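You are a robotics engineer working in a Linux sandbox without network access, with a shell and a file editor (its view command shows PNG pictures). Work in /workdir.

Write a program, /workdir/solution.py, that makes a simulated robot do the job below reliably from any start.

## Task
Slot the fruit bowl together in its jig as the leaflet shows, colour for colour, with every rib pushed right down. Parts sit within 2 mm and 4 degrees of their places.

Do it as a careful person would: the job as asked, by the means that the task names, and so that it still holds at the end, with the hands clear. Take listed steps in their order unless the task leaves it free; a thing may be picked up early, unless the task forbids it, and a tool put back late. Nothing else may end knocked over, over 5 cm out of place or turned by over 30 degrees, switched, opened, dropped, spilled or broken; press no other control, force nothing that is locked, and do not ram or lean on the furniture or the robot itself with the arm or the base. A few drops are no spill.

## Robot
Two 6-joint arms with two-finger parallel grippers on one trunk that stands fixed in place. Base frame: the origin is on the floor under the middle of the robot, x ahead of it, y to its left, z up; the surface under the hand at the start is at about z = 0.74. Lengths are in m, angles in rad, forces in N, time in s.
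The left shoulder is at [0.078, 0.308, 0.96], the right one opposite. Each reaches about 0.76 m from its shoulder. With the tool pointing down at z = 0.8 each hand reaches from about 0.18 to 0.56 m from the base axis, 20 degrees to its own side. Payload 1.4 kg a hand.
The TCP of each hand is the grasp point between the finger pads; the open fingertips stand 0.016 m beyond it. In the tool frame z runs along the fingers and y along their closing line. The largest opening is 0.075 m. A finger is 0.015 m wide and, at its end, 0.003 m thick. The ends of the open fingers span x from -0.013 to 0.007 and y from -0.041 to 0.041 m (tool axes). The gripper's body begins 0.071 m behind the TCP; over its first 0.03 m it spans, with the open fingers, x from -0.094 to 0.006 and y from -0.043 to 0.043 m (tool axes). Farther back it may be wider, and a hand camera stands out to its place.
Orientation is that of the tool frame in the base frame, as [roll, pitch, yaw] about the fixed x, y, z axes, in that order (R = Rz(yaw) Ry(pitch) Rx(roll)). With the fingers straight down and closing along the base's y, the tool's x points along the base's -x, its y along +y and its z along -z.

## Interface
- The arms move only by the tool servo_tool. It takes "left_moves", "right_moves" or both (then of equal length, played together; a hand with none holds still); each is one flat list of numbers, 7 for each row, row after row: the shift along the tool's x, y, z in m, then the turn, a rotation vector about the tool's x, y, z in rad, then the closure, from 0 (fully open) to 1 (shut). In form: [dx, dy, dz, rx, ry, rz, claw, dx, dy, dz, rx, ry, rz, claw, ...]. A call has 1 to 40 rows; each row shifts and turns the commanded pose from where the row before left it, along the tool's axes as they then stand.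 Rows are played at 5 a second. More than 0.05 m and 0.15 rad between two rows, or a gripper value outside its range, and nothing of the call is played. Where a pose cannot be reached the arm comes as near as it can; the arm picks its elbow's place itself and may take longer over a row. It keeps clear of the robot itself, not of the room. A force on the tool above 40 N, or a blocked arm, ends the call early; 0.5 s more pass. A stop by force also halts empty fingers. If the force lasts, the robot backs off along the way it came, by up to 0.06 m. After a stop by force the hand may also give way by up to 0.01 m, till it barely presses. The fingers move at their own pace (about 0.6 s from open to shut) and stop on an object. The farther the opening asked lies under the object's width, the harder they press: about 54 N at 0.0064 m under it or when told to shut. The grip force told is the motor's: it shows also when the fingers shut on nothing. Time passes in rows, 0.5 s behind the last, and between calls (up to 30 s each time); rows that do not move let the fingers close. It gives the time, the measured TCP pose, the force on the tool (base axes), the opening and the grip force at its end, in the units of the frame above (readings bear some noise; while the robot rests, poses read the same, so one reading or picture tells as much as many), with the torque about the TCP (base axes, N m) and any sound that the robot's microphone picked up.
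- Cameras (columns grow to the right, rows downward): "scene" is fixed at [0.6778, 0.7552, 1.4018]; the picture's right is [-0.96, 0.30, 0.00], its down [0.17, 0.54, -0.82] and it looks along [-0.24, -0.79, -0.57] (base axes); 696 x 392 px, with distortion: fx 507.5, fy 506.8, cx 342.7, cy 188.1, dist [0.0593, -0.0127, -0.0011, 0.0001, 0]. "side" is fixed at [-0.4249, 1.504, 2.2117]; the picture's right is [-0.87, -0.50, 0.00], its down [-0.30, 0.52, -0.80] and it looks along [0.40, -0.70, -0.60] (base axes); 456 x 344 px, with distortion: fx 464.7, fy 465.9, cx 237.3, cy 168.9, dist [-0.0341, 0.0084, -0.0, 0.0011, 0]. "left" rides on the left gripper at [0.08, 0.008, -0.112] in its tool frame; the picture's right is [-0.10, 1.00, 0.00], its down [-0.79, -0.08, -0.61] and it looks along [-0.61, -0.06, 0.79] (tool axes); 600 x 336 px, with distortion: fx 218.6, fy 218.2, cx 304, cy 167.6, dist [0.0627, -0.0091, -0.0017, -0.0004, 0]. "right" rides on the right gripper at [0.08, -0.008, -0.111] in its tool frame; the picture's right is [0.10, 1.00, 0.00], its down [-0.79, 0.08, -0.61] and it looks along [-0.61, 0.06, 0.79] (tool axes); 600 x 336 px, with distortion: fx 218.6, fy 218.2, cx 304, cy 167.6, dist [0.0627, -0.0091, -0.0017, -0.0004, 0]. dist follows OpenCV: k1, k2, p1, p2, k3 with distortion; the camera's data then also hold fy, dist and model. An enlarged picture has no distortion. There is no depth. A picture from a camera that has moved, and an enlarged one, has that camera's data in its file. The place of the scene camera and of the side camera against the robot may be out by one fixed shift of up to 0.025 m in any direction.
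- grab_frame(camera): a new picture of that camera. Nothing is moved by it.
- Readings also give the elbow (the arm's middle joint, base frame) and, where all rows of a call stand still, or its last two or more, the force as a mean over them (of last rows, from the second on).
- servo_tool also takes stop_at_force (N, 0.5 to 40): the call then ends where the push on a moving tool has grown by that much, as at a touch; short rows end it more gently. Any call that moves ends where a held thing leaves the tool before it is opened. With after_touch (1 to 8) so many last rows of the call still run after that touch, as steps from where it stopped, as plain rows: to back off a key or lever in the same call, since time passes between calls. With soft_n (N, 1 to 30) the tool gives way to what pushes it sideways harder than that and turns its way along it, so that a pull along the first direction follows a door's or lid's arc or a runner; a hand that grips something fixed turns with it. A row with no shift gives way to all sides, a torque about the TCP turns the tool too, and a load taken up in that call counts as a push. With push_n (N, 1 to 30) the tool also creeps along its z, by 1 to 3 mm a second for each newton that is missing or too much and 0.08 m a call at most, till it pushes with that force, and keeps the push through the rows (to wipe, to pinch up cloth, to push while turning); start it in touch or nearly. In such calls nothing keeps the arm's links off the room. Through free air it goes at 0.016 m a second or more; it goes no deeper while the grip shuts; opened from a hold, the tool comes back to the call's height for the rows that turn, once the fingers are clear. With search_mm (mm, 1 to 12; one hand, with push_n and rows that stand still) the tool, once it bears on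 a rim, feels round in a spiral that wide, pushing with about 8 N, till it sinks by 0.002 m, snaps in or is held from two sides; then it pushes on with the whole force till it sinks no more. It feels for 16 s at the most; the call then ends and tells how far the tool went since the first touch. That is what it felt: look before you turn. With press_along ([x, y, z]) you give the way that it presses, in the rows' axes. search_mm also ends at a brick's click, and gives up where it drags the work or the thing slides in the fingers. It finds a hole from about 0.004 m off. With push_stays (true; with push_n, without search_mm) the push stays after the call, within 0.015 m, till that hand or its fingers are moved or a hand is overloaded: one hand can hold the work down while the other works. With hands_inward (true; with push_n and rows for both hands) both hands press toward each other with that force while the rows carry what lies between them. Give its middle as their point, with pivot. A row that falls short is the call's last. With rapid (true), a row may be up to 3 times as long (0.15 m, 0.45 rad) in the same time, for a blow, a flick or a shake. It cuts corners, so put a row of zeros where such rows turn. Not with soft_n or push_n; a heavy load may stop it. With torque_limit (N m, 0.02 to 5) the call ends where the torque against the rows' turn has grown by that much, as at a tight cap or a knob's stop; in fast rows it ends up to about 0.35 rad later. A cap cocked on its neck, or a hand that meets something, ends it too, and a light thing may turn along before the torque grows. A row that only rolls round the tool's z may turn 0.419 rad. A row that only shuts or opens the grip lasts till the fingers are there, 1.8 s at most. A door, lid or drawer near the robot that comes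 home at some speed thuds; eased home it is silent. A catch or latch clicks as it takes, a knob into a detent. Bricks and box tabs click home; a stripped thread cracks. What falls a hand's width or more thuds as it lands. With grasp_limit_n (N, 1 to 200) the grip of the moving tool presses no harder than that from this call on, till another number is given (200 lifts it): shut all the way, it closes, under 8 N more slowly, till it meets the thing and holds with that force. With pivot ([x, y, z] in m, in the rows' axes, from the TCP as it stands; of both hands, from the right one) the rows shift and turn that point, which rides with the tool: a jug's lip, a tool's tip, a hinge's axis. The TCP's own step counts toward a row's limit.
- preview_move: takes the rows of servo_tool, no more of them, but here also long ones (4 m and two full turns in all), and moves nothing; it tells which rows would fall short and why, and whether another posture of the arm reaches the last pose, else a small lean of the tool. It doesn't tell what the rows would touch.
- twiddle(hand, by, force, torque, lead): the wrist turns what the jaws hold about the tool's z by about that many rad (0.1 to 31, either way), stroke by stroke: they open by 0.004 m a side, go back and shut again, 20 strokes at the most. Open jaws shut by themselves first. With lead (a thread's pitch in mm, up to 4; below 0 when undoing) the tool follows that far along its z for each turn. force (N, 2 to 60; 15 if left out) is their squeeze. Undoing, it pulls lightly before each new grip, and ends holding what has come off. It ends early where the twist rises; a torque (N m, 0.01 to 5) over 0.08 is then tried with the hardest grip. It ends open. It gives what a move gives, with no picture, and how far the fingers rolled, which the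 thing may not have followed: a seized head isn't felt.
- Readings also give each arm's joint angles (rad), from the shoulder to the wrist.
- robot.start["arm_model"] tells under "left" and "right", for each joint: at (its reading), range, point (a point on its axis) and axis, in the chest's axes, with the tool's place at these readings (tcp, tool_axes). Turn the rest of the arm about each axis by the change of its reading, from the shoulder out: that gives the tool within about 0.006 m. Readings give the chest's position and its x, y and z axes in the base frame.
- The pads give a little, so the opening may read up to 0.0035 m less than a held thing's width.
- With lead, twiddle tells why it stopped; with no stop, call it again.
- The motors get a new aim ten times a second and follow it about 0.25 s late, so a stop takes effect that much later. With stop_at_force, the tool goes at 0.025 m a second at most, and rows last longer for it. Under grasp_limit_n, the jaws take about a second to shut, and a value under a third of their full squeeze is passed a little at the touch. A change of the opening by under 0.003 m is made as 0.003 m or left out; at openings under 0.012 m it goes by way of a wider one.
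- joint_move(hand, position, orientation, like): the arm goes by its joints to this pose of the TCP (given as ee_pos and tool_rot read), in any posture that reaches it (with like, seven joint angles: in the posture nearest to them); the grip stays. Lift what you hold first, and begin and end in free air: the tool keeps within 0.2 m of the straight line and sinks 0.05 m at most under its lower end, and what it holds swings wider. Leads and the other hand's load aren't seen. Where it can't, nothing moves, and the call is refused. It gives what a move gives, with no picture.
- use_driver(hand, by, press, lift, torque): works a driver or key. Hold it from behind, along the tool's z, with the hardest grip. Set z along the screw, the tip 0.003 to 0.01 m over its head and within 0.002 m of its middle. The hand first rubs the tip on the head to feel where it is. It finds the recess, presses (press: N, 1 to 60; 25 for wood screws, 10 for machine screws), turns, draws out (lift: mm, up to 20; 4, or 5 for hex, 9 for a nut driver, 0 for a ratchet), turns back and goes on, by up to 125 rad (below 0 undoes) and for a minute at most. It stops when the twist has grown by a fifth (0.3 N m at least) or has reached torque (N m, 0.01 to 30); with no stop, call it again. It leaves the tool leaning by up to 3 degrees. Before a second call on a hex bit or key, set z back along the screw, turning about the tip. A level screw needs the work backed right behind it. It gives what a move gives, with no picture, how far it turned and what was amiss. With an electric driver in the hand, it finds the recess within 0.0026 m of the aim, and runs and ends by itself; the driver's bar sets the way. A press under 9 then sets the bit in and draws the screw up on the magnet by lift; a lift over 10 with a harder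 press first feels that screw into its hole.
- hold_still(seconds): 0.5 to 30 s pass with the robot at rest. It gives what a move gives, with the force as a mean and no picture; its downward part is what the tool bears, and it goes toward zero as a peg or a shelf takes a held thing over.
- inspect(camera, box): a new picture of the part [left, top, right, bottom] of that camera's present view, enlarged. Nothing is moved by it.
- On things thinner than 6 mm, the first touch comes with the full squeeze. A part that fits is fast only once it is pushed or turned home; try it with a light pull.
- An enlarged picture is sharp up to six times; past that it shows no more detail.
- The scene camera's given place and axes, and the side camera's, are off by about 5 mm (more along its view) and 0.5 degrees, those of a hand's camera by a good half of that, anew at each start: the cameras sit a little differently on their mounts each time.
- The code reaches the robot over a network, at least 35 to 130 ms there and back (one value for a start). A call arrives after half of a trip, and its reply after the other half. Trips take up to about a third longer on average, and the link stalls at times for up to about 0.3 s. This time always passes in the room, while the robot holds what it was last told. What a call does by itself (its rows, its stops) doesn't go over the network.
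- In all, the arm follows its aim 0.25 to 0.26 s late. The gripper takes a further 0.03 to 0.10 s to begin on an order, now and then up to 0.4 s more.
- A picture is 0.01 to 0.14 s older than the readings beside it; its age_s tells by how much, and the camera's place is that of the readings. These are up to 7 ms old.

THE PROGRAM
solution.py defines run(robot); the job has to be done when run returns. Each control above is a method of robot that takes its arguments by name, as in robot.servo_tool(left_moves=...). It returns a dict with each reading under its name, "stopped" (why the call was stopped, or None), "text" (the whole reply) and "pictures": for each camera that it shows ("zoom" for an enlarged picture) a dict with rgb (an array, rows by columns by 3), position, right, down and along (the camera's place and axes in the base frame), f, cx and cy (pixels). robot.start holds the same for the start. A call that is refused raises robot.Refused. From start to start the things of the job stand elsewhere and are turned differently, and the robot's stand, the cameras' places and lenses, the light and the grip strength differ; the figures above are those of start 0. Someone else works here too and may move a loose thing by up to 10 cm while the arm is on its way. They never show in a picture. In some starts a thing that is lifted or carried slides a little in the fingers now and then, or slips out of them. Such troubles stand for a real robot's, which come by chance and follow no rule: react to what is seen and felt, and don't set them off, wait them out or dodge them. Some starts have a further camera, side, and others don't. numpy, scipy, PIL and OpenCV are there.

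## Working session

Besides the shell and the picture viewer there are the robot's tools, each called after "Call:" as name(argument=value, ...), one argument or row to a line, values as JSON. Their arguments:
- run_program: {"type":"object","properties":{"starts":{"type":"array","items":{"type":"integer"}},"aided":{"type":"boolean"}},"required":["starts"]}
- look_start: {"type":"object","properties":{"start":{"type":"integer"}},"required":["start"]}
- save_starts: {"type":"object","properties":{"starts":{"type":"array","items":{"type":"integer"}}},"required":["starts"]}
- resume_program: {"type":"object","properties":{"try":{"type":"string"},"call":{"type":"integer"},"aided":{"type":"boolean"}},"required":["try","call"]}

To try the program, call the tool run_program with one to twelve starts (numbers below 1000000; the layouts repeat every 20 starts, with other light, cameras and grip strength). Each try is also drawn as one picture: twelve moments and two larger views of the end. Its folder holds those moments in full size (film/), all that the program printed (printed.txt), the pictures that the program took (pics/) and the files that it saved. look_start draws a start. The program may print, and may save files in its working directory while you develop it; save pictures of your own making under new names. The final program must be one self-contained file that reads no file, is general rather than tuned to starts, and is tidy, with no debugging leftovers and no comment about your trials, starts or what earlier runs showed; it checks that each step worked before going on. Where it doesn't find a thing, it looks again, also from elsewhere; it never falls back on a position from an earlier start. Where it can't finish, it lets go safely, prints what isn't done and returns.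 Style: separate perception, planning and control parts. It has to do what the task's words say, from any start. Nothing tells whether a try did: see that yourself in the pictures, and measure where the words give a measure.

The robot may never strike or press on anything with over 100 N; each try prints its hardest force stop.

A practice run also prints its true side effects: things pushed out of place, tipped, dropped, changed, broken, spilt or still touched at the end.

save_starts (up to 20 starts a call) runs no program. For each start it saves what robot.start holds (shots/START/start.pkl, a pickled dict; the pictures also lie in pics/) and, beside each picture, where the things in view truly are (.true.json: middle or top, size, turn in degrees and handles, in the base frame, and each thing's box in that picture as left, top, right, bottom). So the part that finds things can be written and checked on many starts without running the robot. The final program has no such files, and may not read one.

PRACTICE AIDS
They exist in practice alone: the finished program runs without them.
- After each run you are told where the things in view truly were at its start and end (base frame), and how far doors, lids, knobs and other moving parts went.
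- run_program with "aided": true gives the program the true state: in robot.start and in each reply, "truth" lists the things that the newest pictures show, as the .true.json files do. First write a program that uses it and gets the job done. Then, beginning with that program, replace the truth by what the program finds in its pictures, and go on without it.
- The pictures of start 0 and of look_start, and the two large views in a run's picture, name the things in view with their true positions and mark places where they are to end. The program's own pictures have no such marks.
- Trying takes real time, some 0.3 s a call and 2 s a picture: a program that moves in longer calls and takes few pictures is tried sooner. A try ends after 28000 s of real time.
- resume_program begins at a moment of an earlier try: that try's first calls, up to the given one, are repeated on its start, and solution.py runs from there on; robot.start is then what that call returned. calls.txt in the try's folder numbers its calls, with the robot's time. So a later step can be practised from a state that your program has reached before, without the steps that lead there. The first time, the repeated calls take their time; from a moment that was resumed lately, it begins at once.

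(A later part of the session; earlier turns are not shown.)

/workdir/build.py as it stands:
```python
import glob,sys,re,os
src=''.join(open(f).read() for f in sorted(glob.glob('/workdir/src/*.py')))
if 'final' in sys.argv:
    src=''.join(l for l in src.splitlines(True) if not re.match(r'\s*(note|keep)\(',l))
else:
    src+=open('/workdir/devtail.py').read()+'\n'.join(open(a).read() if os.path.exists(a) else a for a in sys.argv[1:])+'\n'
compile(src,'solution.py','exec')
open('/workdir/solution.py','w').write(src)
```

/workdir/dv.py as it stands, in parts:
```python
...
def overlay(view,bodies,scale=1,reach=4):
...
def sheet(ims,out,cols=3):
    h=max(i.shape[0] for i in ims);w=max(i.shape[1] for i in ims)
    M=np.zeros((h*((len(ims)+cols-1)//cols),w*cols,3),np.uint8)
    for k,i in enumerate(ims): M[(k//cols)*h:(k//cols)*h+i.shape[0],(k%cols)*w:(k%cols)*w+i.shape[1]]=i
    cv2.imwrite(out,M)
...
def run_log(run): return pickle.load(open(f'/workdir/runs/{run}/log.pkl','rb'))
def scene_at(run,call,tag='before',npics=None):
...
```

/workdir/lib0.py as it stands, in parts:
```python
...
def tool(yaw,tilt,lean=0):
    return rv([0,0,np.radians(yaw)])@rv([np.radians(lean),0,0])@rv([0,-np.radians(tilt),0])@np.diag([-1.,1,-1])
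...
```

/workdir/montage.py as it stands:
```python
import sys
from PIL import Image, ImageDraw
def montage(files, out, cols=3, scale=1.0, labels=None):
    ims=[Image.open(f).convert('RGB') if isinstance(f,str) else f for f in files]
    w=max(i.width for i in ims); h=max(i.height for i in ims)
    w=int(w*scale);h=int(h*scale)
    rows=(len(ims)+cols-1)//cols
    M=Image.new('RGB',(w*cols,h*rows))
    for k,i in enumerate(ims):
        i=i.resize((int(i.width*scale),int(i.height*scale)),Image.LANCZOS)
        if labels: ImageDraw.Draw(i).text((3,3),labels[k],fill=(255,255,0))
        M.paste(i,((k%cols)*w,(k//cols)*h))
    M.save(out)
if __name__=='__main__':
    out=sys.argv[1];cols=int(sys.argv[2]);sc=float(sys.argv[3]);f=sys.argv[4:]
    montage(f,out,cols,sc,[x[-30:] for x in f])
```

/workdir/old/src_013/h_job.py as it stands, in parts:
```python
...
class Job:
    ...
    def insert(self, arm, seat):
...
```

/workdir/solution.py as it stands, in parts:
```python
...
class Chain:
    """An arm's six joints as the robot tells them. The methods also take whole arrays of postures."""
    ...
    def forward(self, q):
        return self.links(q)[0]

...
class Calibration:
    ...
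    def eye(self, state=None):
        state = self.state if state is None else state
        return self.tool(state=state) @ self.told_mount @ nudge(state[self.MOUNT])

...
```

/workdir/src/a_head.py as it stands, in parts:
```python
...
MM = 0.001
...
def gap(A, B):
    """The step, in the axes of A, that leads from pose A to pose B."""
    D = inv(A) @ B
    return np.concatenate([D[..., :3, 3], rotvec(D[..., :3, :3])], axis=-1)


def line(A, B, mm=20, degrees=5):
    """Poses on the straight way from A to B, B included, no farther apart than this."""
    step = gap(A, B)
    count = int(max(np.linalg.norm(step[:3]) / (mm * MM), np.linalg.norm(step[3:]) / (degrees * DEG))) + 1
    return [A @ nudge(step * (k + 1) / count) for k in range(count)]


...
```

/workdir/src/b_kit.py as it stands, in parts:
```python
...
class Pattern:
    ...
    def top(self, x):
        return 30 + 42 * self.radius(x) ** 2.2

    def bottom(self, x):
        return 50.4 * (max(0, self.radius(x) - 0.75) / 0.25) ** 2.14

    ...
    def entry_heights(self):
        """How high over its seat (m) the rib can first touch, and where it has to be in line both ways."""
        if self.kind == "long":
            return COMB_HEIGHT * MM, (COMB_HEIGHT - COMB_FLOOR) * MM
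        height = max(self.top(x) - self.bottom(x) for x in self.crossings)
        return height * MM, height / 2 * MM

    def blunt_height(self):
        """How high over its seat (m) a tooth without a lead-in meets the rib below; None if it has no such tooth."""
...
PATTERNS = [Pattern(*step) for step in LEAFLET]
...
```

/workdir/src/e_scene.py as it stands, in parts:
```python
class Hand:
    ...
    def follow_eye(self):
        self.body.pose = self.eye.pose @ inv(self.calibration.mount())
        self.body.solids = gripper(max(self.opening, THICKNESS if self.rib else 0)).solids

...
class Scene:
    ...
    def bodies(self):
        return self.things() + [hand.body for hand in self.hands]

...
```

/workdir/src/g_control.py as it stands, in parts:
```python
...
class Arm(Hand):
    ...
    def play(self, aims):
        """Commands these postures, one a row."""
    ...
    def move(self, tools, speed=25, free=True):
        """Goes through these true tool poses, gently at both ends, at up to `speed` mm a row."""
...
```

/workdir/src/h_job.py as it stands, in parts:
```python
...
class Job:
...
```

View /workdir/m1.png

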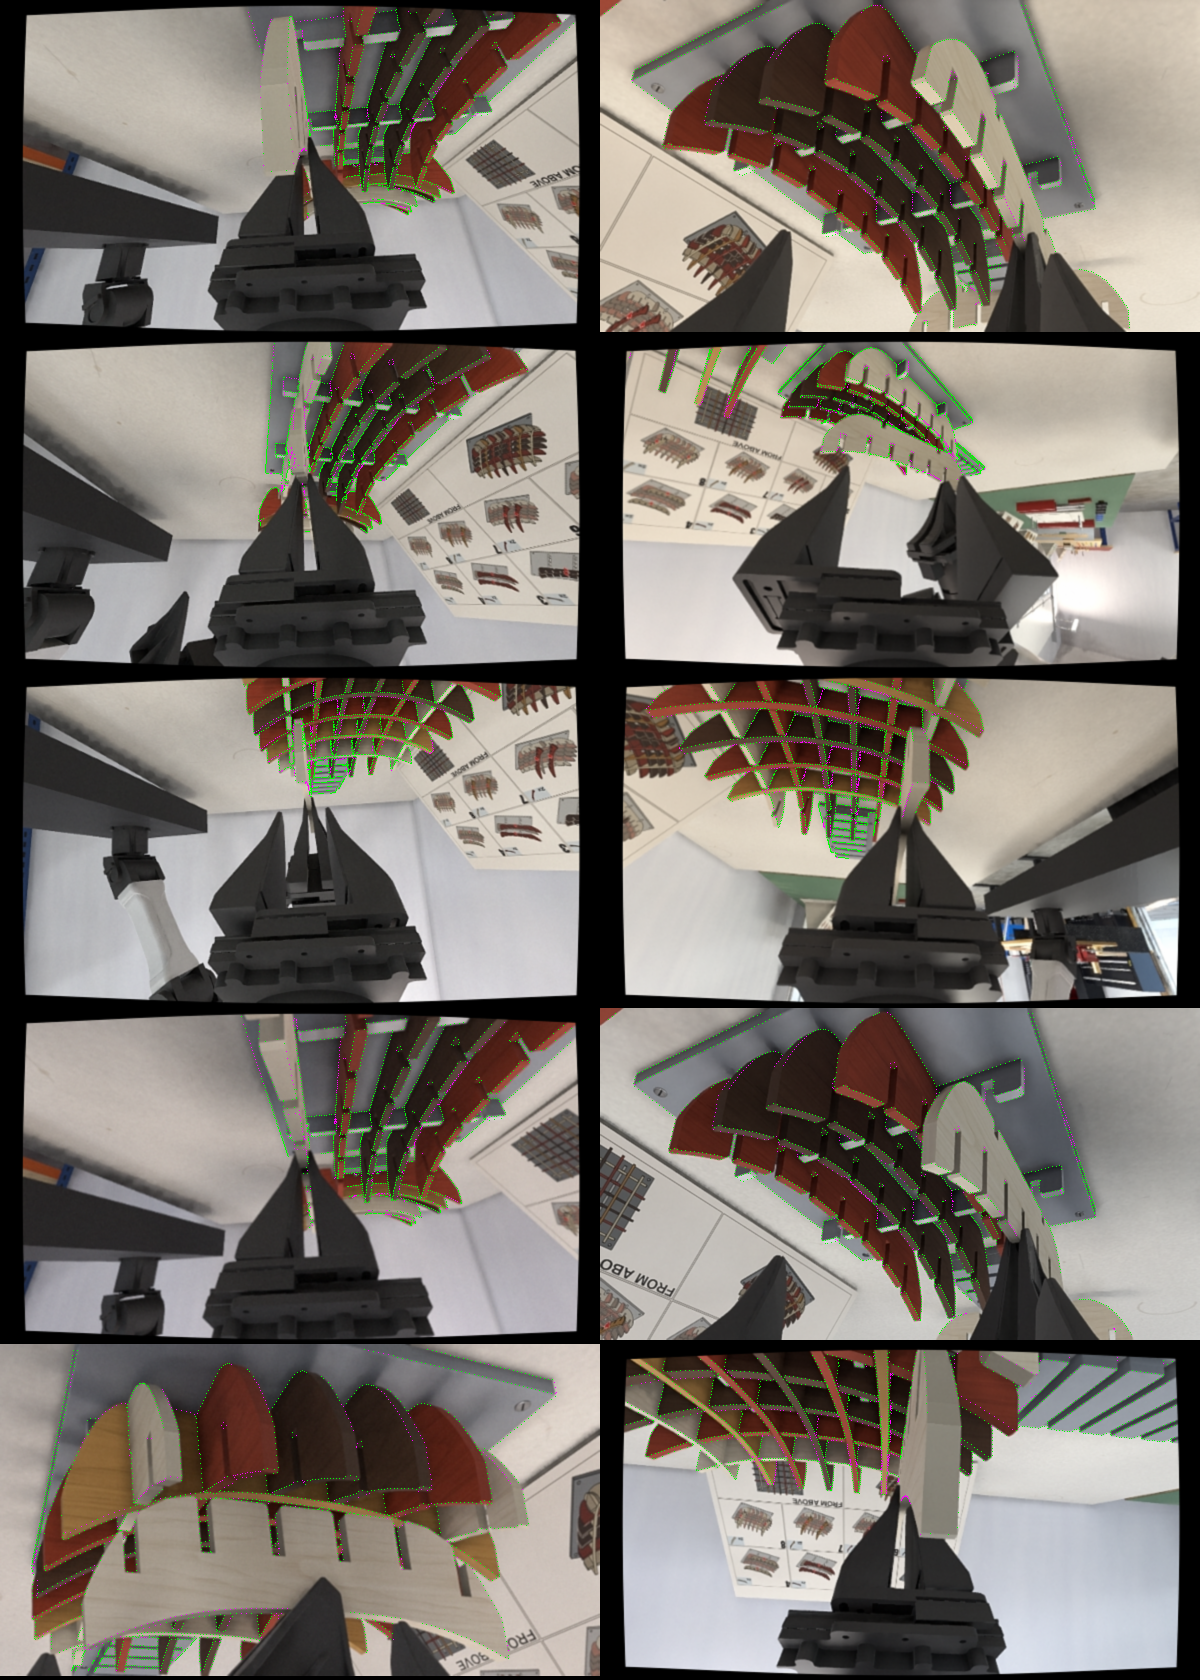

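```bash
cd /workdir && awk '$1>=676 && $1<=715' runs/015_start117/log.txt | grep -v " eye" | cut -c1-200; awk '$1>=978 && $1<=1045' runs/015_start117/log.txt | grep -v " eye\|settle\|grip" | cut -c1-200; python3 - <<'EOF'
import sys;sys.path.insert(0,'/workdir')
from dv import *
st,log=run_log('015_start117')
for e in log:
    if e['tag']=='play' and 686<=e['call']<=706: print(e['call'],e['side'],np.round(e['q'],3),np.round((e['aim']-e['q'])*1000),e['F'])
c=Chain(st,'right');print(c.low,c.high)
EOF
python3 montage.py m1.png 2 1 runs/015_start104/look0349.jpg runs/015_start104/pics/$(ls runs/015_start104/pics | sort -n | grep png | tail -2 | head -1)
```

```text
 676 CHECK short maple rib [-0.2  0.4 -0.1  0.5 -0.0  0.2] sup [75.0 70.0 82.0 82.0 88.0 86.0 72.0 77.0 79.0 82.0 80.0 78.0] z [ 0.4  0.1  0.4  0.0  0.3  0.0  0.1  0.1  0.1 -0.0  0.2 -0.1]
 676 pick cost 13.8
 676 PICK short maple rib right [ 8.5  0.0 40.9]
 676 way left 30.0 0.905
 677 way right 30.0 0.878
 679   hunt [40.6 40.6] [ 0.0 -0.0  0.0  0.1  0.0 -0.0]
 680   settle right [-1.1 -1.7 -1.4  0.1 -0.2  0.1]
 681   settle right [-1.2  0.4 -1.3 -0.5  0.1  0.1]
 683   settle right [-1.0 -0.6 -0.5  0.2  0.0  0.0]
 684 grasp right [ 1.2 -0.2  1.0 -0.2  0.0 -0.0]
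 685 width 5.1000000000000005
 686 next step 8.9 20.3 right [ 8.4 -0.0 39.4]
 686 SET IN lean 0.0 [ 75.0 106.0  95.0  54.6 212.8  69.3]
 686 way right 7.9 1.007
 687 way left 20.0 1.011
 690  grip [ 0.2  0.3  0.5 -0.1  0.0  0.1] sup [0.78, 0.47] doubt [0.2 0.2 0.2 0.3 0.2 0.2]
 693  grip [-0.0  0.0  0.0  0.0 -0.0  0.0] sup [0.7, 0.58] doubt [0.2 0.2 0.2 0.2 0.1 0.1]
 693  align [ 2.2 20.1 -8.6  0.8 -0.2 -0.1]
 693   settle right [ 2.2 20.1 -8.6  0.8 -0.2 -0.1]
 694   settle right [ 5.7 16.8 -0.4  0.2 -0.5  0.1]
 695   settle right [ 7.7 18.1  2.1  0.5 -0.9  0.0]
 698  grip [-0.0 -0.0  0.0 -0.0 -0.0 -0.0] sup [0.72, 0.73] doubt [0.2 0.2 0.2 0.2 0.1 0.1]
 698  align [ 9.3 16.1  2.2  0.4 -0.8 -0.1]
 698   settle right [ 9.3 16.1  2.2  0.4 -0.8 -0.1]
 699   settle right [12.6 12.6  3.7 -0.3 -1.7 -0.6]
 700   settle right [ 9.3 17.2  3.2 -0.3 -1.7 -0.1]
 703  grip [ 0.0  0.0 -0.0  0.0  0.0 -0.0] sup [0.73, 0.68] doubt [0.2 0.2 0.2 0.2 0.1 0.1]
 703  align [ 7.5 19.1  2.2  0.9 -0.9  0.6]
 703   settle right [ 7.5 19.1  2.2  0.9 -0.9  0.6]
 704   settle right [ 8.1 17.3  1.9  0.8 -0.7  0.3]
 705   settle right [ 8.8 11.8  6.2 -0.8 -1.2 -0.5]
 708  grip [ 0.1 -0.0  0.0 -0.0 -0.0  0.0] sup [0.73, 0.71] doubt [0.2 0.2 0.2 0.2 0.1 0.1]
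 708  align [ 8.4 17.4  2.8  0.7 -0.9  0.2]
 708   settle right [ 8.4 17.4  2.8  0.7 -0.9  0.2]
 709   settle right [ 8.5 17.4  3.2  0.7 -0.9  0.1]
 710   settle right [ 9.0 17.4  3.6  0.7 -1.1  0.1]
 714  grip [-0.0  0.1  0.1  0.0 -0.1  0.1] sup [0.72, 0.71] doubt [0.2 0.2 0.2 0.2 0.1 0.1]
 714  align [  0.6  18.6 -12.8   0.2   0.4   0.4]
 714   settle right [  0.6  18.6 -12.8   0.2   0.4   0.4]
 715   settle right [-0.4 16.7 -8.4 -0.3  0.8  0.5]
 978 down 3 low 10 [  1.1 -18.0  34.6   0.2  -1.4  -0.8] F [-1.7  0.5  6.1]
 978 TROUBLE the short maple rib does not go into its slots
 978 way left 30.0 0.925
 980 next step inf 20.2 right [ 8.0 -0.5 39.9]
 980 HAND OVER left [-85.0   0.0  42.6]
 980 way left 18.7 1.018
 981 way right 30.0 0.9
 982 way left 30.0 0.967
 985 way left 22.3 0.972
 994 grasp left [-1.1  0.4 -0.8 -0.1  0.1 -0.1]
 995 width 5.4
 997 way right 28.5 0.96
 998 next step inf 15.5 left [-85.1  -0.0  43.9]
 998 HAND OVER right [ 8.5  0.0 40.9]
 998 way right 30.0 1.003
 999 way left 30.0 0.903
1000 way right 30.0 0.951
1003 way right 23.5 0.938
1020 grasp right [  7.5  -1.4 -12.6   0.5   0.3   0.3]
1021 width 5.4
1023 way left 25.1 0.958
1024 next step inf 20.2 right [-6.0  0.0 44.4]
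1024 HAND OVER left [-85.0   0.0  42.6]
1024 way left 30.0 1.003
1025 way right 30.0 0.897
1026 way left 30.0 0.967
1029 way left 22.0 0.973
1039 grasp left [ 1.5  1.3 -0.3 -0.1  0.2 -0.3]
1040 width 5.4
1042 way right 26.9 0.966
1043 TROUBLE no hold on the short maple rib reaches its seat
1043 way right 30.0 1.003
1045 next step inf 15.4 left [-86.3   0.0  41.3]
1045 HAND OVER right [ 8.5  0.0 40.9]
1045 way right 30.0 1.003
686 right [-0.051  0.4    2.183 -0.218  1.598  0.048] [ -2. -16. -19.  16.  -2.  -0.] [-1.3 -0.2 -2.2]
687 right [0.727 0.915 0.984 0.652 2.11  0.67 ] [  23.  117. -160.   59.   22.   28.] [-2.6 -3.8 -2. ]
688 left [ 0.114  0.403  1.612  0.876  0.888 -1.086] [-2. 12.  9. -9. -9. -3.] [ 1.6 -0.4  1.3]
691 right [0.73  0.942 1.016 0.597 2.116 0.667] [  23.  104. -137.   34.   17.   32.] [-3.2 -2.8 -1.2]
694 right [0.74  0.946 1.041 0.571 2.112 0.684] [  26.  103. -126.   43.   12.   32.] [2.9 3.1 1. ]
695 right [0.74  0.947 1.045 0.575 2.11  0.684] [  24.  111. -150.   60.    8.   33.] [ 0.2 -1.   0.1]
696 right [0.741 0.947 1.045 0.576 2.11  0.684] [  23.  110. -148.   59.    4.   33.] [-2.  -1.6 -0.3]
699 right [0.736 0.947 1.046 0.576 2.089 0.689] [  16.  104. -141.   53.   -2.   30.] [-1.6 -1.3  0.9]
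700 right [0.726 0.945 1.048 0.578 2.088 0.688] [  18.  106. -142.   52.   21.   32.] [ 0.6 -0.6  0.1]
701 right [0.738 0.955 1.029 0.594 2.121 0.691] [  25.  106. -140.   46.   22.   24.] [-2.6 -4.1 -0.8]
704 right [0.741 0.953 1.032 0.587 2.122 0.688] [  22.   95. -115.   30.   10.   15.] [2.4 2.5 0.8]
705 right [0.733 0.952 1.053 0.551 2.091 0.687] [  19.   89. -125.   51.   -4.   27.] [3.9 3.3 0.5]
706 right [0.739 0.954 1.034 0.588 2.115 0.689] [  25.  106. -142.   51.   19.   26.] [0.8 1.1 0.2]
[-2.563 -1.516  0.45  -1.516  0.055 -2.039] [2.999 2.039 3.034 1.516 3.087 2.039]
```

View /workdir/m1.png

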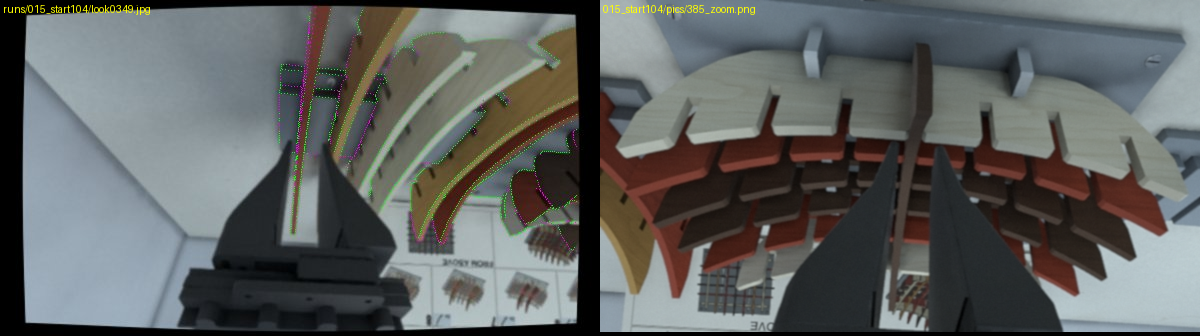

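```bash
cd /workdir && cat > exp/prev.py <<'EOF'
def _run(robot):
    job=Job(robot);L,R=job.arms
    def prev(arm,q):
        A=arm.chain.forward(arm.aim);B=arm.chain.forward(np.array(q))
        r=robot.preview_move(**{arm.side+'_moves':list(gap(A,B))+[0.0]})
        print(arm.side,np.round(q,2).tolist(),{k:v for k,v in r.items() if k not in('pictures','text') and not k.startswith(('left','right','chest'))},r['text'][:600])
    prev(R,[0.75,1.06,0.95,0.546,2.128,0.693])
    prev(R,[0.75,1.03,0.824,0.71,2.13,0.70])
    prev(R,[0.659,1.034,0.971,0.676,1.939,0.655])
    prev(R,[0.73,0.942,1.016,0.597,2.116,0.667])
    prev(R,[0.9,1.2,0.6,0.597,2.116,0.667])
    prev(L,[-0.75,1.06,0.95,0.546,3.14-2.128,-0.693])
    R.move(line(R.body.pose,R.calibration.tool(np.array([0.75,0.96,0.95,0.546,2.128,0.693]))))
    print(R.q,R.aim)
    r=robot.servo_tool(right_moves=[0,0,0.01,0,0,0,0]);print(r['text'])
EOF
python3 build.py exp/prev.py
```

```text
(no output)
```

Call:
run_program(
  starts=[117],
)

```text
start 117: the program ran to its end; ended at 13 s after 11 calls; force stops 0; side effects: none; picture: runs/016_start117/film.png
truly, at the start (base frame, m): long maple rib middle [0.558, 0.203, 0.785], turned -6.0 degrees; long padauk rib middle [0.568, 0.298, 0.785], turned -6.0 degrees; long walnut rib middle [0.551, 0.139, 0.785], turned -6.0 degrees; long walnut rib middle [0.561, 0.235, 0.785], turned -6.0 degrees; long padauk rib middle [0.555, 0.171, 0.785], turned -6.0 degrees; long maple rib middle [0.565, 0.267, 0.785], turned -6.0 degrees; short maple rib middle [0.499, -0.356, 0.785], turned -6.0 degrees; short oak rib middle [0.509, -0.26, 0.784], turned -6.0 degrees; short padauk rib middle [0.493, -0.42, 0.784], turned -6.0 degrees; short walnut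 rib middle [0.506, -0.292, 0.784], turned -6.0 degrees; short padauk rib middle [0.513, -0.229, 0.784], turned -6.0 degrees; short oak rib middle [0.496, -0.388, 0.784], turned -6.0 degrees; short maple rib middle [0.503, -0.324, 0.785], turned -6.0 degrees
truly, at the end (base frame, m): long maple rib middle [0.558, 0.203, 0.785], turned -6.0 degrees; long padauk rib middle [0.568, 0.298, 0.785], turned -6.0 degrees; long walnut rib middle [0.551, 0.139, 0.785], turned -6.0 degrees; long walnut rib middle [0.561, 0.235, 0.785], turned -6.0 degrees; long padauk rib middle [0.555, 0.171, 0.785], turned -6.0 degrees; long maple rib middle [0.565, 0.267, 0.785], turned -6.0 degrees; short maple rib middle [0.499, -0.356, 0.785], turned -6.0 degrees; short oak rib middle [0.509, -0.26, 0.784], turned -6.0 degrees; short padauk rib middle [0.493, -0.42, 0.784], turned -6.0 degrees; short walnut rib middle [0.506, -0.292, 0.784], turned -6.0 degrees; short padauk rib middle [0.513, -0.229, 0.784], turned -6.0 degrees; short oak rib middle [0.496, -0.388, 0.784], turned -6.0 degrees; short maple rib middle [0.503, -0.324, 0.785], turned -6.0 degrees; bowl leaflet middle [0.799, -0.073, 0.873], turned -96.0 degrees
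right [0.75, 1.06, 0.95, 0.55, 2.13, 0.69] {'stopped': None, 'every row is in reach': ''} every row is in reach
right [0.75, 1.03, 0.82, 0.71, 2.13, 0.7] {'stopped': None, 'every row is in reach': ''} every row is in reach
right [0.66, 1.03, 0.97, 0.68, 1.94, 0.66] {'stopped': None, 'every row is in reach': ''} every row is in reach
right [0.73, 0.94, 1.02, 0.6, 2.12, 0.67] {'stopped': None, 'every row is in reach': ''} every row is in reach
right [0.9, 1.2, 0.6, 0.6, 2.12, 0.67] {'stopped': None, 'every row is in reach': ''} every row is in reach
left [-0.75, 1.06, 0.95, 0.55, 1.01, -0.69] {'stopped': None, 'every row is in reach': ''} every row is in reach
[0.7 1.0 0.9 0.6 2.1 0.7] [0.8 1.0 0.9 0.6 2.1 0.7]
t: 12.7
left_ee_pos: [0.2894, 0.4226, 0.9642]
left_tool_rot: [3.13, 0.001, -3.133]
left_ft_force: [-0.5, -0.5, 0.3]
left_wrist_torque: [0.0, 0.02, 0.02]
left_width: 0.075
left_grip_force: 0.0
left_joint angles: [-0.417, 0.101, 0.0, 1.782, 1.251, 1.581, -0.408]
left_elbow: [0.1029, 0.319, 1.2229]
right_ee_pos: [0.5527, 0.0682, 0.8779]
right_tool_rot: [3.011, 0.84, 2.937]
right_ft_force: [-5.0, -5.1, -0.1]
right_wrist_torque: [0.04, -0.02, 0.01]
right_width: 0.075
right_grip_force: 0.1
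right_joint angles: [0.745, 1.0, 0.0, 0.906, 0.555, 2.122, 0.691]
right_elbow: [0.238, -0.136, 1.1021]
right joints allow a turn about the tool's z of: [1.396, -2.793]
chest position: [-0.0001, -0.0001, 0.96]
chest axes: [[1.0, 0.0, 0.0], [0.0, 1.0, 0.0], [0.0, 0.0, 1.0]]
```

```bash
cd /workdir && python3 - <<'EOF'
import sys;sys.path.insert(0,'/workdir')
from dv import *
st,log=run_log('015_start117')
for e in log:
    if e['tag']=='play' and 670<=e['call']<=690 and e['side']=='left': print(e['call'],e['side'],np.round(e['q'],3).tolist())
# all shortfalls
for run in sorted(glob.glob('runs/015*')):
    st,log=run_log(os.path.basename(run))
    bad=[(e['call'],e['side'][0],int(np.abs(e['aim']-e['q']).max()*1000),int(np.linalg.norm(e['F']))) for e in log if e['tag']=='play' and np.abs(e['aim']-e['q']).max()>0.06]
    print(run,len(bad),bad[:14])
EOF
cat > exp/prev.py <<'EOF'
def _run(robot):
    job=Job(robot);L,R=job.arms
    def prev(arm,q):
        A=arm.chain.forward(arm.aim);B=arm.chain.forward(np.array(q))
        r=robot.preview_move(**{arm.side+'_moves':list(gap(A,B))+[0.0]})
        print(arm.side,np.round(q,2).tolist(),r['text'][:600])
    L.move(line(L.body.pose,L.calibration.tool(np.array([0.114,0.403,1.612,0.876,0.888,-1.086]))))
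    prev(R,[0.75,1.06,0.95,0.546,2.128,0.693])
    prev(R,[0.75,1.03,0.824,0.71,2.13,0.70])
    prev(R,[0.659,1.034,0.971,0.676,1.939,0.655])
    prev(R,[0.73,0.942,1.016,0.597,2.116,0.667])
    R.move(line(R.body.pose,R.calibration.tool(np.array([0.75,0.96,0.95,0.546,2.128,0.693]))))
    print(R.q*100,R.aim*100)
    R.play([np.array([0.75,1.06,0.88,0.546,2.128,0.693])]*3)
    print(R.q*100,R.aim*100)
    r=robot.servo_tool(right_moves=[0,0,0.001,0,0,0,0]);print(r['text'])
EOF
python3 build.py exp/prev.py
```

```text
677 left [0.268, 0.387, 1.295, 1.231, 1.144, -0.858]
688 left [0.114, 0.403, 1.612, 0.876, 0.888, -1.086]
runs/015_start102 0 []
runs/015_start103 1 [(579, 'r', 61, 10)]
runs/015_start104 0 []
runs/015_start106 0 []
runs/015_start107 1 [(109, 'l', 115, 2)]
runs/015_start109 0 []
runs/015_start111 0 []
runs/015_start112 0 []
runs/015_start113 185 [(465, 'l', 63, 6), (468, 'l', 60, 6), (469, 'l', 60, 4), (476, 'l', 61, 11), (482, 'l', 61, 7), (483, 'l', 61, 7), (484, 'l', 61, 8), (487, 'l', 62, 8), (488, 'l', 62, 7), (492, 'l', 63, 9), (493, 'l', 63, 9), (494, 'l', 63, 9), (497, 'l', 63, 10), (498, 'l', 64, 5)]
runs/015_start114 1 [(481, 'r', 966, 1)]
runs/015_start115 1 [(80, 'l', 1089, 2)]
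runs/015_start117 242 [(687, 'r', 160, 5), (691, 'r', 136, 4), (694, 'r', 126, 4), (695, 'r', 150, 1), (696, 'r', 148, 2), (699, 'r', 140, 2), (700, 'r', 142, 0), (701, 'r', 139, 4), (704, 'r', 114, 3), (705, 'r', 125, 5), (706, 'r', 142, 1), (709, 'r', 143, 1), (710, 'r', 140, 2), (711, 'r', 116, 1)]
```

Call:
run_program(
  starts=[117],
)

```text
start 117: the program ran to its end; ended at 20 s after 11 calls; force stops 0; side effects: none; picture: runs/017_start117/film.png
truly, at the start (base frame, m): long maple rib middle [0.558, 0.203, 0.785], turned -6.0 degrees; long padauk rib middle [0.568, 0.298, 0.785], turned -6.0 degrees; long walnut rib middle [0.551, 0.139, 0.785], turned -6.0 degrees; long walnut rib middle [0.561, 0.235, 0.785], turned -6.0 degrees; long padauk rib middle [0.555, 0.171, 0.785], turned -6.0 degrees; long maple rib middle [0.565, 0.267, 0.785], turned -6.0 degrees; short maple rib middle [0.499, -0.356, 0.785], turned -6.0 degrees; short oak rib middle [0.509, -0.26, 0.784], turned -6.0 degrees; short padauk rib middle [0.493, -0.42, 0.784], turned -6.0 degrees; short walnut rib middle [0.506, -0.292, 0.784], turned -6.0 degrees; short padauk rib middle [0.513, -0.229, 0.784], turned -6.0 degrees; short oak rib middle [0.496, -0.388, 0.784], turned -6.0 degrees; short maple rib middle [0.503, -0.324, 0.785], turned -6.0 degrees
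truly, at the end (base frame, m): long maple rib middle [0.558, 0.203, 0.785], turned -6.0 degrees; long padauk rib middle [0.568, 0.298, 0.785], turned -6.0 degrees; long walnut rib middle [0.551, 0.139, 0.785], turned -6.0 degrees; long walnut rib middle [0.561, 0.235, 0.785], turned -6.0 degrees; long padauk rib middle [0.555, 0.171, 0.785], turned -6.0 degrees; long maple rib middle [0.565, 0.267, 0.785], turned -6.0 degrees; short maple rib middle [0.499, -0.356, 0.785], turned -6.0 degrees; short oak rib middle [0.509, -0.26, 0.784], turned -6.0 degrees; short padauk rib middle [0.493, -0.42, 0.784], turned -6.0 degrees; short walnut rib middle [0.506, -0.292, 0.784], turned -6.0 degrees; short padauk rib middle [0.513, -0.229, 0.784], turned -6.0 degrees; short oak rib middle [0.496, -0.388, 0.784], turned -6.0 degrees; short maple rib middle [0.503, -0.324, 0.785], turned -6.0 degrees; bowl leaflet middle [0.799, -0.073, 0.873], turned -96.0 degrees
right [0.75, 1.06, 0.95, 0.55, 2.13, 0.69] every row is in reach
right [0.75, 1.03, 0.82, 0.71, 2.13, 0.7] every row is in reach
right [0.66, 1.03, 0.97, 0.68, 1.94, 0.66] every row is in reach
right [0.73, 0.94, 1.02, 0.6, 2.12, 0.67] every row is in reach
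[ 75.0  95.8  95.7  54.7 212.9  69.4] [ 75.4  97.5  94.1  55.3 213.7  70.0]
[ 74.9 105.3  87.5  55.6 212.8  69.4] [ 75.0 106.0  88.0  54.6 212.8  69.3]
t: 19.7
left_ee_pos: [0.4564, 0.1792, 0.9247]
left_tool_rot: [-3.049, 0.714, 1.889]
left_ft_force: [-2.2, 0.0, 1.0]
left_wrist_torque: [0.01, 0.02, 0.02]
left_width: 0.075
left_grip_force: 0.1
left_joint angles: [0.113, 0.41, 0.0, 1.609, 0.876, 0.888, -1.086]
left_elbow: [0.184, 0.2857, 1.202]
right_ee_pos: [0.5536, 0.0705, 0.8583]
right_tool_rot: [3.039, 0.831, 2.956]
right_ft_force: [-1.7, -1.9, 0.7]
right_wrist_torque: [-0.05, 0.01, -0.02]
right_width: 0.075
right_grip_force: 0.0
right_joint angles: [0.747, 1.052, 0.0, 0.878, 0.553, 2.128, 0.693]
right_elbow: [0.2431, -0.1307, 1.0909]
right joints allow a turn about the tool's z of: [1.222, -0.175]
chest position: [-0.0001, -0.0001, 0.96]
chest axes: [[1.0, 0.0, 0.0], [0.0, 1.0, 0.0], [0.0, 0.0, 1.0]]
```

```bash
cd /workdir && python3 - <<'EOF'
import sys;sys.path.insert(0,'/workdir')
from dv import *
for p in PATTERNS:
    print(p.name,'half',round(p.half_length,1),'entry',np.round(np.array(p.entry_heights())/MM,1),'blunt',p.blunt_height())
    if p.kind=='short':
        L={17:PATTERNS[0],51:PATTERNS[1],85:PATTERNS[2]}
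        for x in (17,51,85):
            l=L[x];o=p.offset
            first=[l.top(o+d)-p.bottom(x+e) for d in(-3,3) for e in (-3.3,3.3)]
            floor=(p.top(x)+p.bottom(x))/2
            print('   x',x,'first',np.round(first,1),'tooth-floor',np.round([floor-p.bottom(x+e) for e in(-4.8,-3.3,3.3,4.8)],1),'roof-top',round(l.top(o)-floor,1))
EOF
awk '$1>=550 && $1<=592' runs/015_start103/log.txt | grep -v " eye" | cut -c1-170;  awk '$1>=610 && $1<=660' runs/015_start103/log.txt | grep "align\|down" | cut -c1-170; awk '$1>=415 && $1<=440' runs/015_start109/log.txt | grep "align\|down" | cut -c1-170
```

```text
long walnut rib half 139.9 entry [20.  11.8] blunt None
long padauk rib half 136.7 entry [20.  11.8] blunt None
long maple rib half 123.0 entry [20.  11.8] blunt None
short walnut rib half 124.0 entry [48.3 24.1] blunt None
   x 17 first [30.5 30.5 30.5 30.5] tooth-floor [15.3 15.3 15.3 15.3] roof-top 15.3
   x 51 first [35.9 35.9 35.9 35.9] tooth-floor [18. 18. 18. 18.] roof-top 18.0
   x 85 first [48.3 48.3 48.3 48.3] tooth-floor [24.1 24.1 24.1 24.1] roof-top 24.1
short padauk rib half 123.4 entry [48.9 24.4] blunt None
   x 17 first [31.8 31.8 32.5 32.5] tooth-floor [16.1 16.1 16.1 16.1] roof-top 16.1
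   x 51 first [36.6 36.6 37.1 37.1] tooth-floor [18.4 18.4 18.4 18.4] roof-top 18.4
   x 85 first [48.7 48.7 49.1 49.1] tooth-floor [24.4 24.4 24.4 24.4] roof-top 24.4
short oak rib half 119.1 entry [52.8 26.4] blunt None
   x 17 first [37.9 37.9 39.6 39.6] tooth-floor [19.4 19.4 19.4 19.4] roof-top 19.4
   x 51 first [41.4 41.4 42.9 42.9] tooth-floor [21.1 21.1 21.1 21.1] roof-top 21.1
   x 85 first [52.3 51.8 53.5 52.9] tooth-floor [26.5 26.5 25.9 25.4] roof-top 26.4
short maple rib half 105.4 entry [53.4 26.7] blunt 0.017985667411973636
   x 17 first [49.7 49.7 52.4 52.4] tooth-floor [25.5 25.5 25.5 25.5] roof-top 25.5
   x 51 first [52.3 51.9 54.9 54.5] tooth-floor [26.9 26.8 26.5 26.3] roof-top 26.7
   x 85 first [49.8 42.7 52.1 45. ] tooth-floor [28.4 27.1 20.  18. ] roof-top 23.8
 550 CHECK short padauk rib [-0.3  0.2  0.2  0.1  0.1  0.0] sup [80.0 69.0 82.0 80.0 72.0 81.0 59.0 81.0 71.0] z [ 0.2 -0.0  0.2 -0.1  0.3  0.1  0.2  0.2  0.2]
 550 pick cost 8.0
 550 PICK short oak rib right [ 0.0  0.0 28.6]
 550 way left 30.0 0.928
 551 way right 21.0 0.858
 553   hunt [59.1 58.3] [ 0.2 -0.4  0.0 -0.4 -0.0 -0.1]
 554   settle right [-3.2 -1.1 -2.5  0.3 -0.7  0.1]
 555   settle right [ 0.3 -0.1  0.6 -0.0 -0.5  0.1]
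 557   settle right [-0.2 -1.2  0.4  0.0 -0.1  0.1]
 558 grasp right [-0.5  1.3 -0.3 -0.1  0.1 -0.0]
 559 width 4.8999999999999995
 560 next step 3.9 inf right [ 0.4  0.0 29.0]
 560 SET IN lean 0.0 [ 39.6  91.4 111.9  84.9 168.5  47.3]
 560 way right 30.0 0.902
 561 way left 30.0 0.907
 564   hunt [53.0 53.0 52.9 53.3] [-0.2  0.3  0.0  0.1 -0.0 -0.0]
 564  slid [-0.4  0.0  0.4  0.1  0.3 -0.0]
 564  grip [ 0.2 -0.3 -0.0 -0.1  0.1  0.0] sup [0.53, 0.39] doubt [0.4 0.3 0.3 0.4 0.3 0.2]
 567  grip [ 0.3 -0.0 -0.5 -0.1 -0.4 -0.0] sup [0.57, 0.46] doubt [0.3 0.3 0.2 0.4 0.2 0.2]
 567  align [ 1.7 -1.5  2.8  0.1  0.0 -0.2]
 567   settle right [ 1.7 -1.5  2.8  0.1  0.0 -0.2]
 568   settle right [ 0.3  0.7  1.8  0.6  0.5 -0.0]
 569   settle right [ 0.7 -0.7  2.4  0.3  0.4 -0.1]
 572  grip [ 0.1 -0.0  0.0 -0.0 -0.0  0.0] sup [0.62, 0.56] doubt [0.3 0.2 0.2 0.3 0.2 0.2]
 572  align [ 0.6  0.2  3.1  0.6  0.3 -0.0]
 575   hunt [55.4 55.5 36.3 55.8] [-0.2  0.3  0.1  0.2 -0.0  0.1]
 575  slid [-0.3  0.3  0.5  0.1 -0.2  0.2]
 575  grip [ 0.2 -0.2 -0.1 -0.2  0.0 -0.1] sup [0.55, 0.5] doubt [0.3 0.3 0.3 0.4 0.2 0.2]
 575  align [-0.0 -2.3  0.8  0.0  0.3 -0.3]
 575   settle right [-0.0 -2.3  0.8  0.0  0.3 -0.3]
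 576   settle right [ 0.6 -0.0  0.8  0.5  0.3  0.0]
 578  grip [ 0.1 -0.0 -0.1 -0.1 -0.1 -0.0] sup [0.58, 0.68] doubt [0.3 0.2 0.3 0.3 0.2 0.2]
 578  align [-0.1 -0.7  1.6  0.5  0.4 -0.0]
 581  grip [ 0.1  0.0 -0.1  0.1  0.5  0.0] sup [0.57, 0.58] doubt [0.3 0.3 0.3 0.4 0.2 0.2]
 581 down 0 low 0 [ 0.9  2.6 25.0  0.5 -0.1  0.2] F [ 0.2  0.3 10.8]
 584   hunt [53.6 53.5 20.5 54.8] [-0.1  0.2  0.0  0.2 -0.0  0.1]
 584  slid [-0.5  0.1  0.2  0.2 -0.1  0.0]
 584  grip [ 0.1 -0.1 -0.0 -0.2  0.0 -0.0] sup [0.54, 0.58] doubt [0.3 0.3 0.3 0.4 0.2 0.2]
 584  align [ 0.1 -1.9  4.4 -0.3 -0.1 -0.1]
 584   settle right [ 0.1 -1.9  4.4 -0.3 -0.1 -0.1]
 585   settle right [ 0.8  0.7 -1.6  0.2  0.1  0.2]
 586   settle right [-0.4 -0.7 -1.4 -0.1  0.3  0.0]
 589   hunt [55.6 54.7 55.3 54.8] [-0.1  0.2  0.0  0.2 -0.1  0.1]
 589  slid [-0.0  0.2 -0.1  0.2 -0.0  0.0]
 589  grip [ 0.1 -0.2 -0.0 -0.2  0.1 -0.1] sup [0.54, 0.66] doubt [0.3 0.2 0.3 0.3 0.2 0.2]
 589  align [-0.0  0.1 -1.1  0.1  0.1  0.1]
 592  grip [-0.1  0.2  0.4  0.2 -0.1  0.1] sup [0.63, 0.72] doubt [0.5 0.3 0.3 0.4 0.2 0.2]
 592 down 1 low 0 [ 0.1  0.2  0.6 -0.2  0.2  0.0] F [0.0 0.2 2.2]
 613  align [-0.9 -1.9 -2.5 -0.1  0.0 -0.0]
 618  align [-1.0 -0.9  0.7  0.6  0.0  0.1]
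 623  align [ 0.1  0.3 -2.8  1.1 -0.4  0.1]
 626  align [ 0.1 -0.9  3.1  0.4 -0.1 -0.1]
 630  align [-0.4 -0.8  1.7  0.4  0.1  0.1]
 633 down 0 low 9 [ 0.6  2.1 26.6 -0.0 -0.3  0.3] F [-2.2 -1.0  7.0]
 636  align [ 0.5 -0.2  3.0  0.3 -0.0 -0.3]
 639 down 1 low 9 [ 0.7  2.7 27.0  0.6 -0.2  0.0] F [-1.0 -0.5  7.9]
 642  align [-2.2 -4.8 -5.8 -0.6  0.2 -0.1]
 645  align [-0.3 -0.1 -0.7  0.4  0.0 -0.0]
 648  align [ 0.1 -1.3  1.8  0.2 -0.1 -0.2]
 653  align [ 0.5  0.2  1.1  0.4 -0.2  0.1]
 656 down 2 low 9 [-0.1 -0.2  7.1 -0.1 -0.2  0.0] F [0.3 1.5 1.5]
 420  align [-0.2  0.1  0.3 -0.4 -0.1 -0.1]
 423  align [ 0.1 -0.3 -0.7  0.8 -0.2  0.4]
 426 down 0 low 1 [ 0.7  3.3 25.1  0.6 -0.1  0.5] F [ 0.1  0.3 11.1]
 429  align [-0.2 -0.9  2.6 -0.8 -0.1 -0.8]
 434  align [-0.0  0.2  1.9 -1.1 -0.1  0.0]
 437 down 1 low 0 [ 0.1 -0.3  3.5 -0.3  0.4 -0.2] F [0.4 1.5 1.3]
```

```bash
cd /workdir && cat > /tmp/show.py <<'EOF'
import sys;sys.path.insert(0,'/workdir')
from dv import *
ims=[]
sc=float(sys.argv[1])
for a in sys.argv[2:]:
    run,call=a.split(':');call=int(call)
    S,H,V=scene_at(run,call,'after')
    e=[e for e in run_log(run)[1] if e['tag']=='after' and e['call']<=call][-1]
    for m in S.hands: m.eye.pose=e['eyes'][m.side];m.follow_eye()
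    for r,(n,p) in zip(S.ribs,e['ribs']): r.pose=p
    ims+=[overlay(v,S.bodies(),sc) for v in V]
sheet(ims,'/workdir/m1.png',2)
EOF
python3 /tmp/show.py 1.5 015_start103:578 015_start103:581
```

```text
(no output)
```

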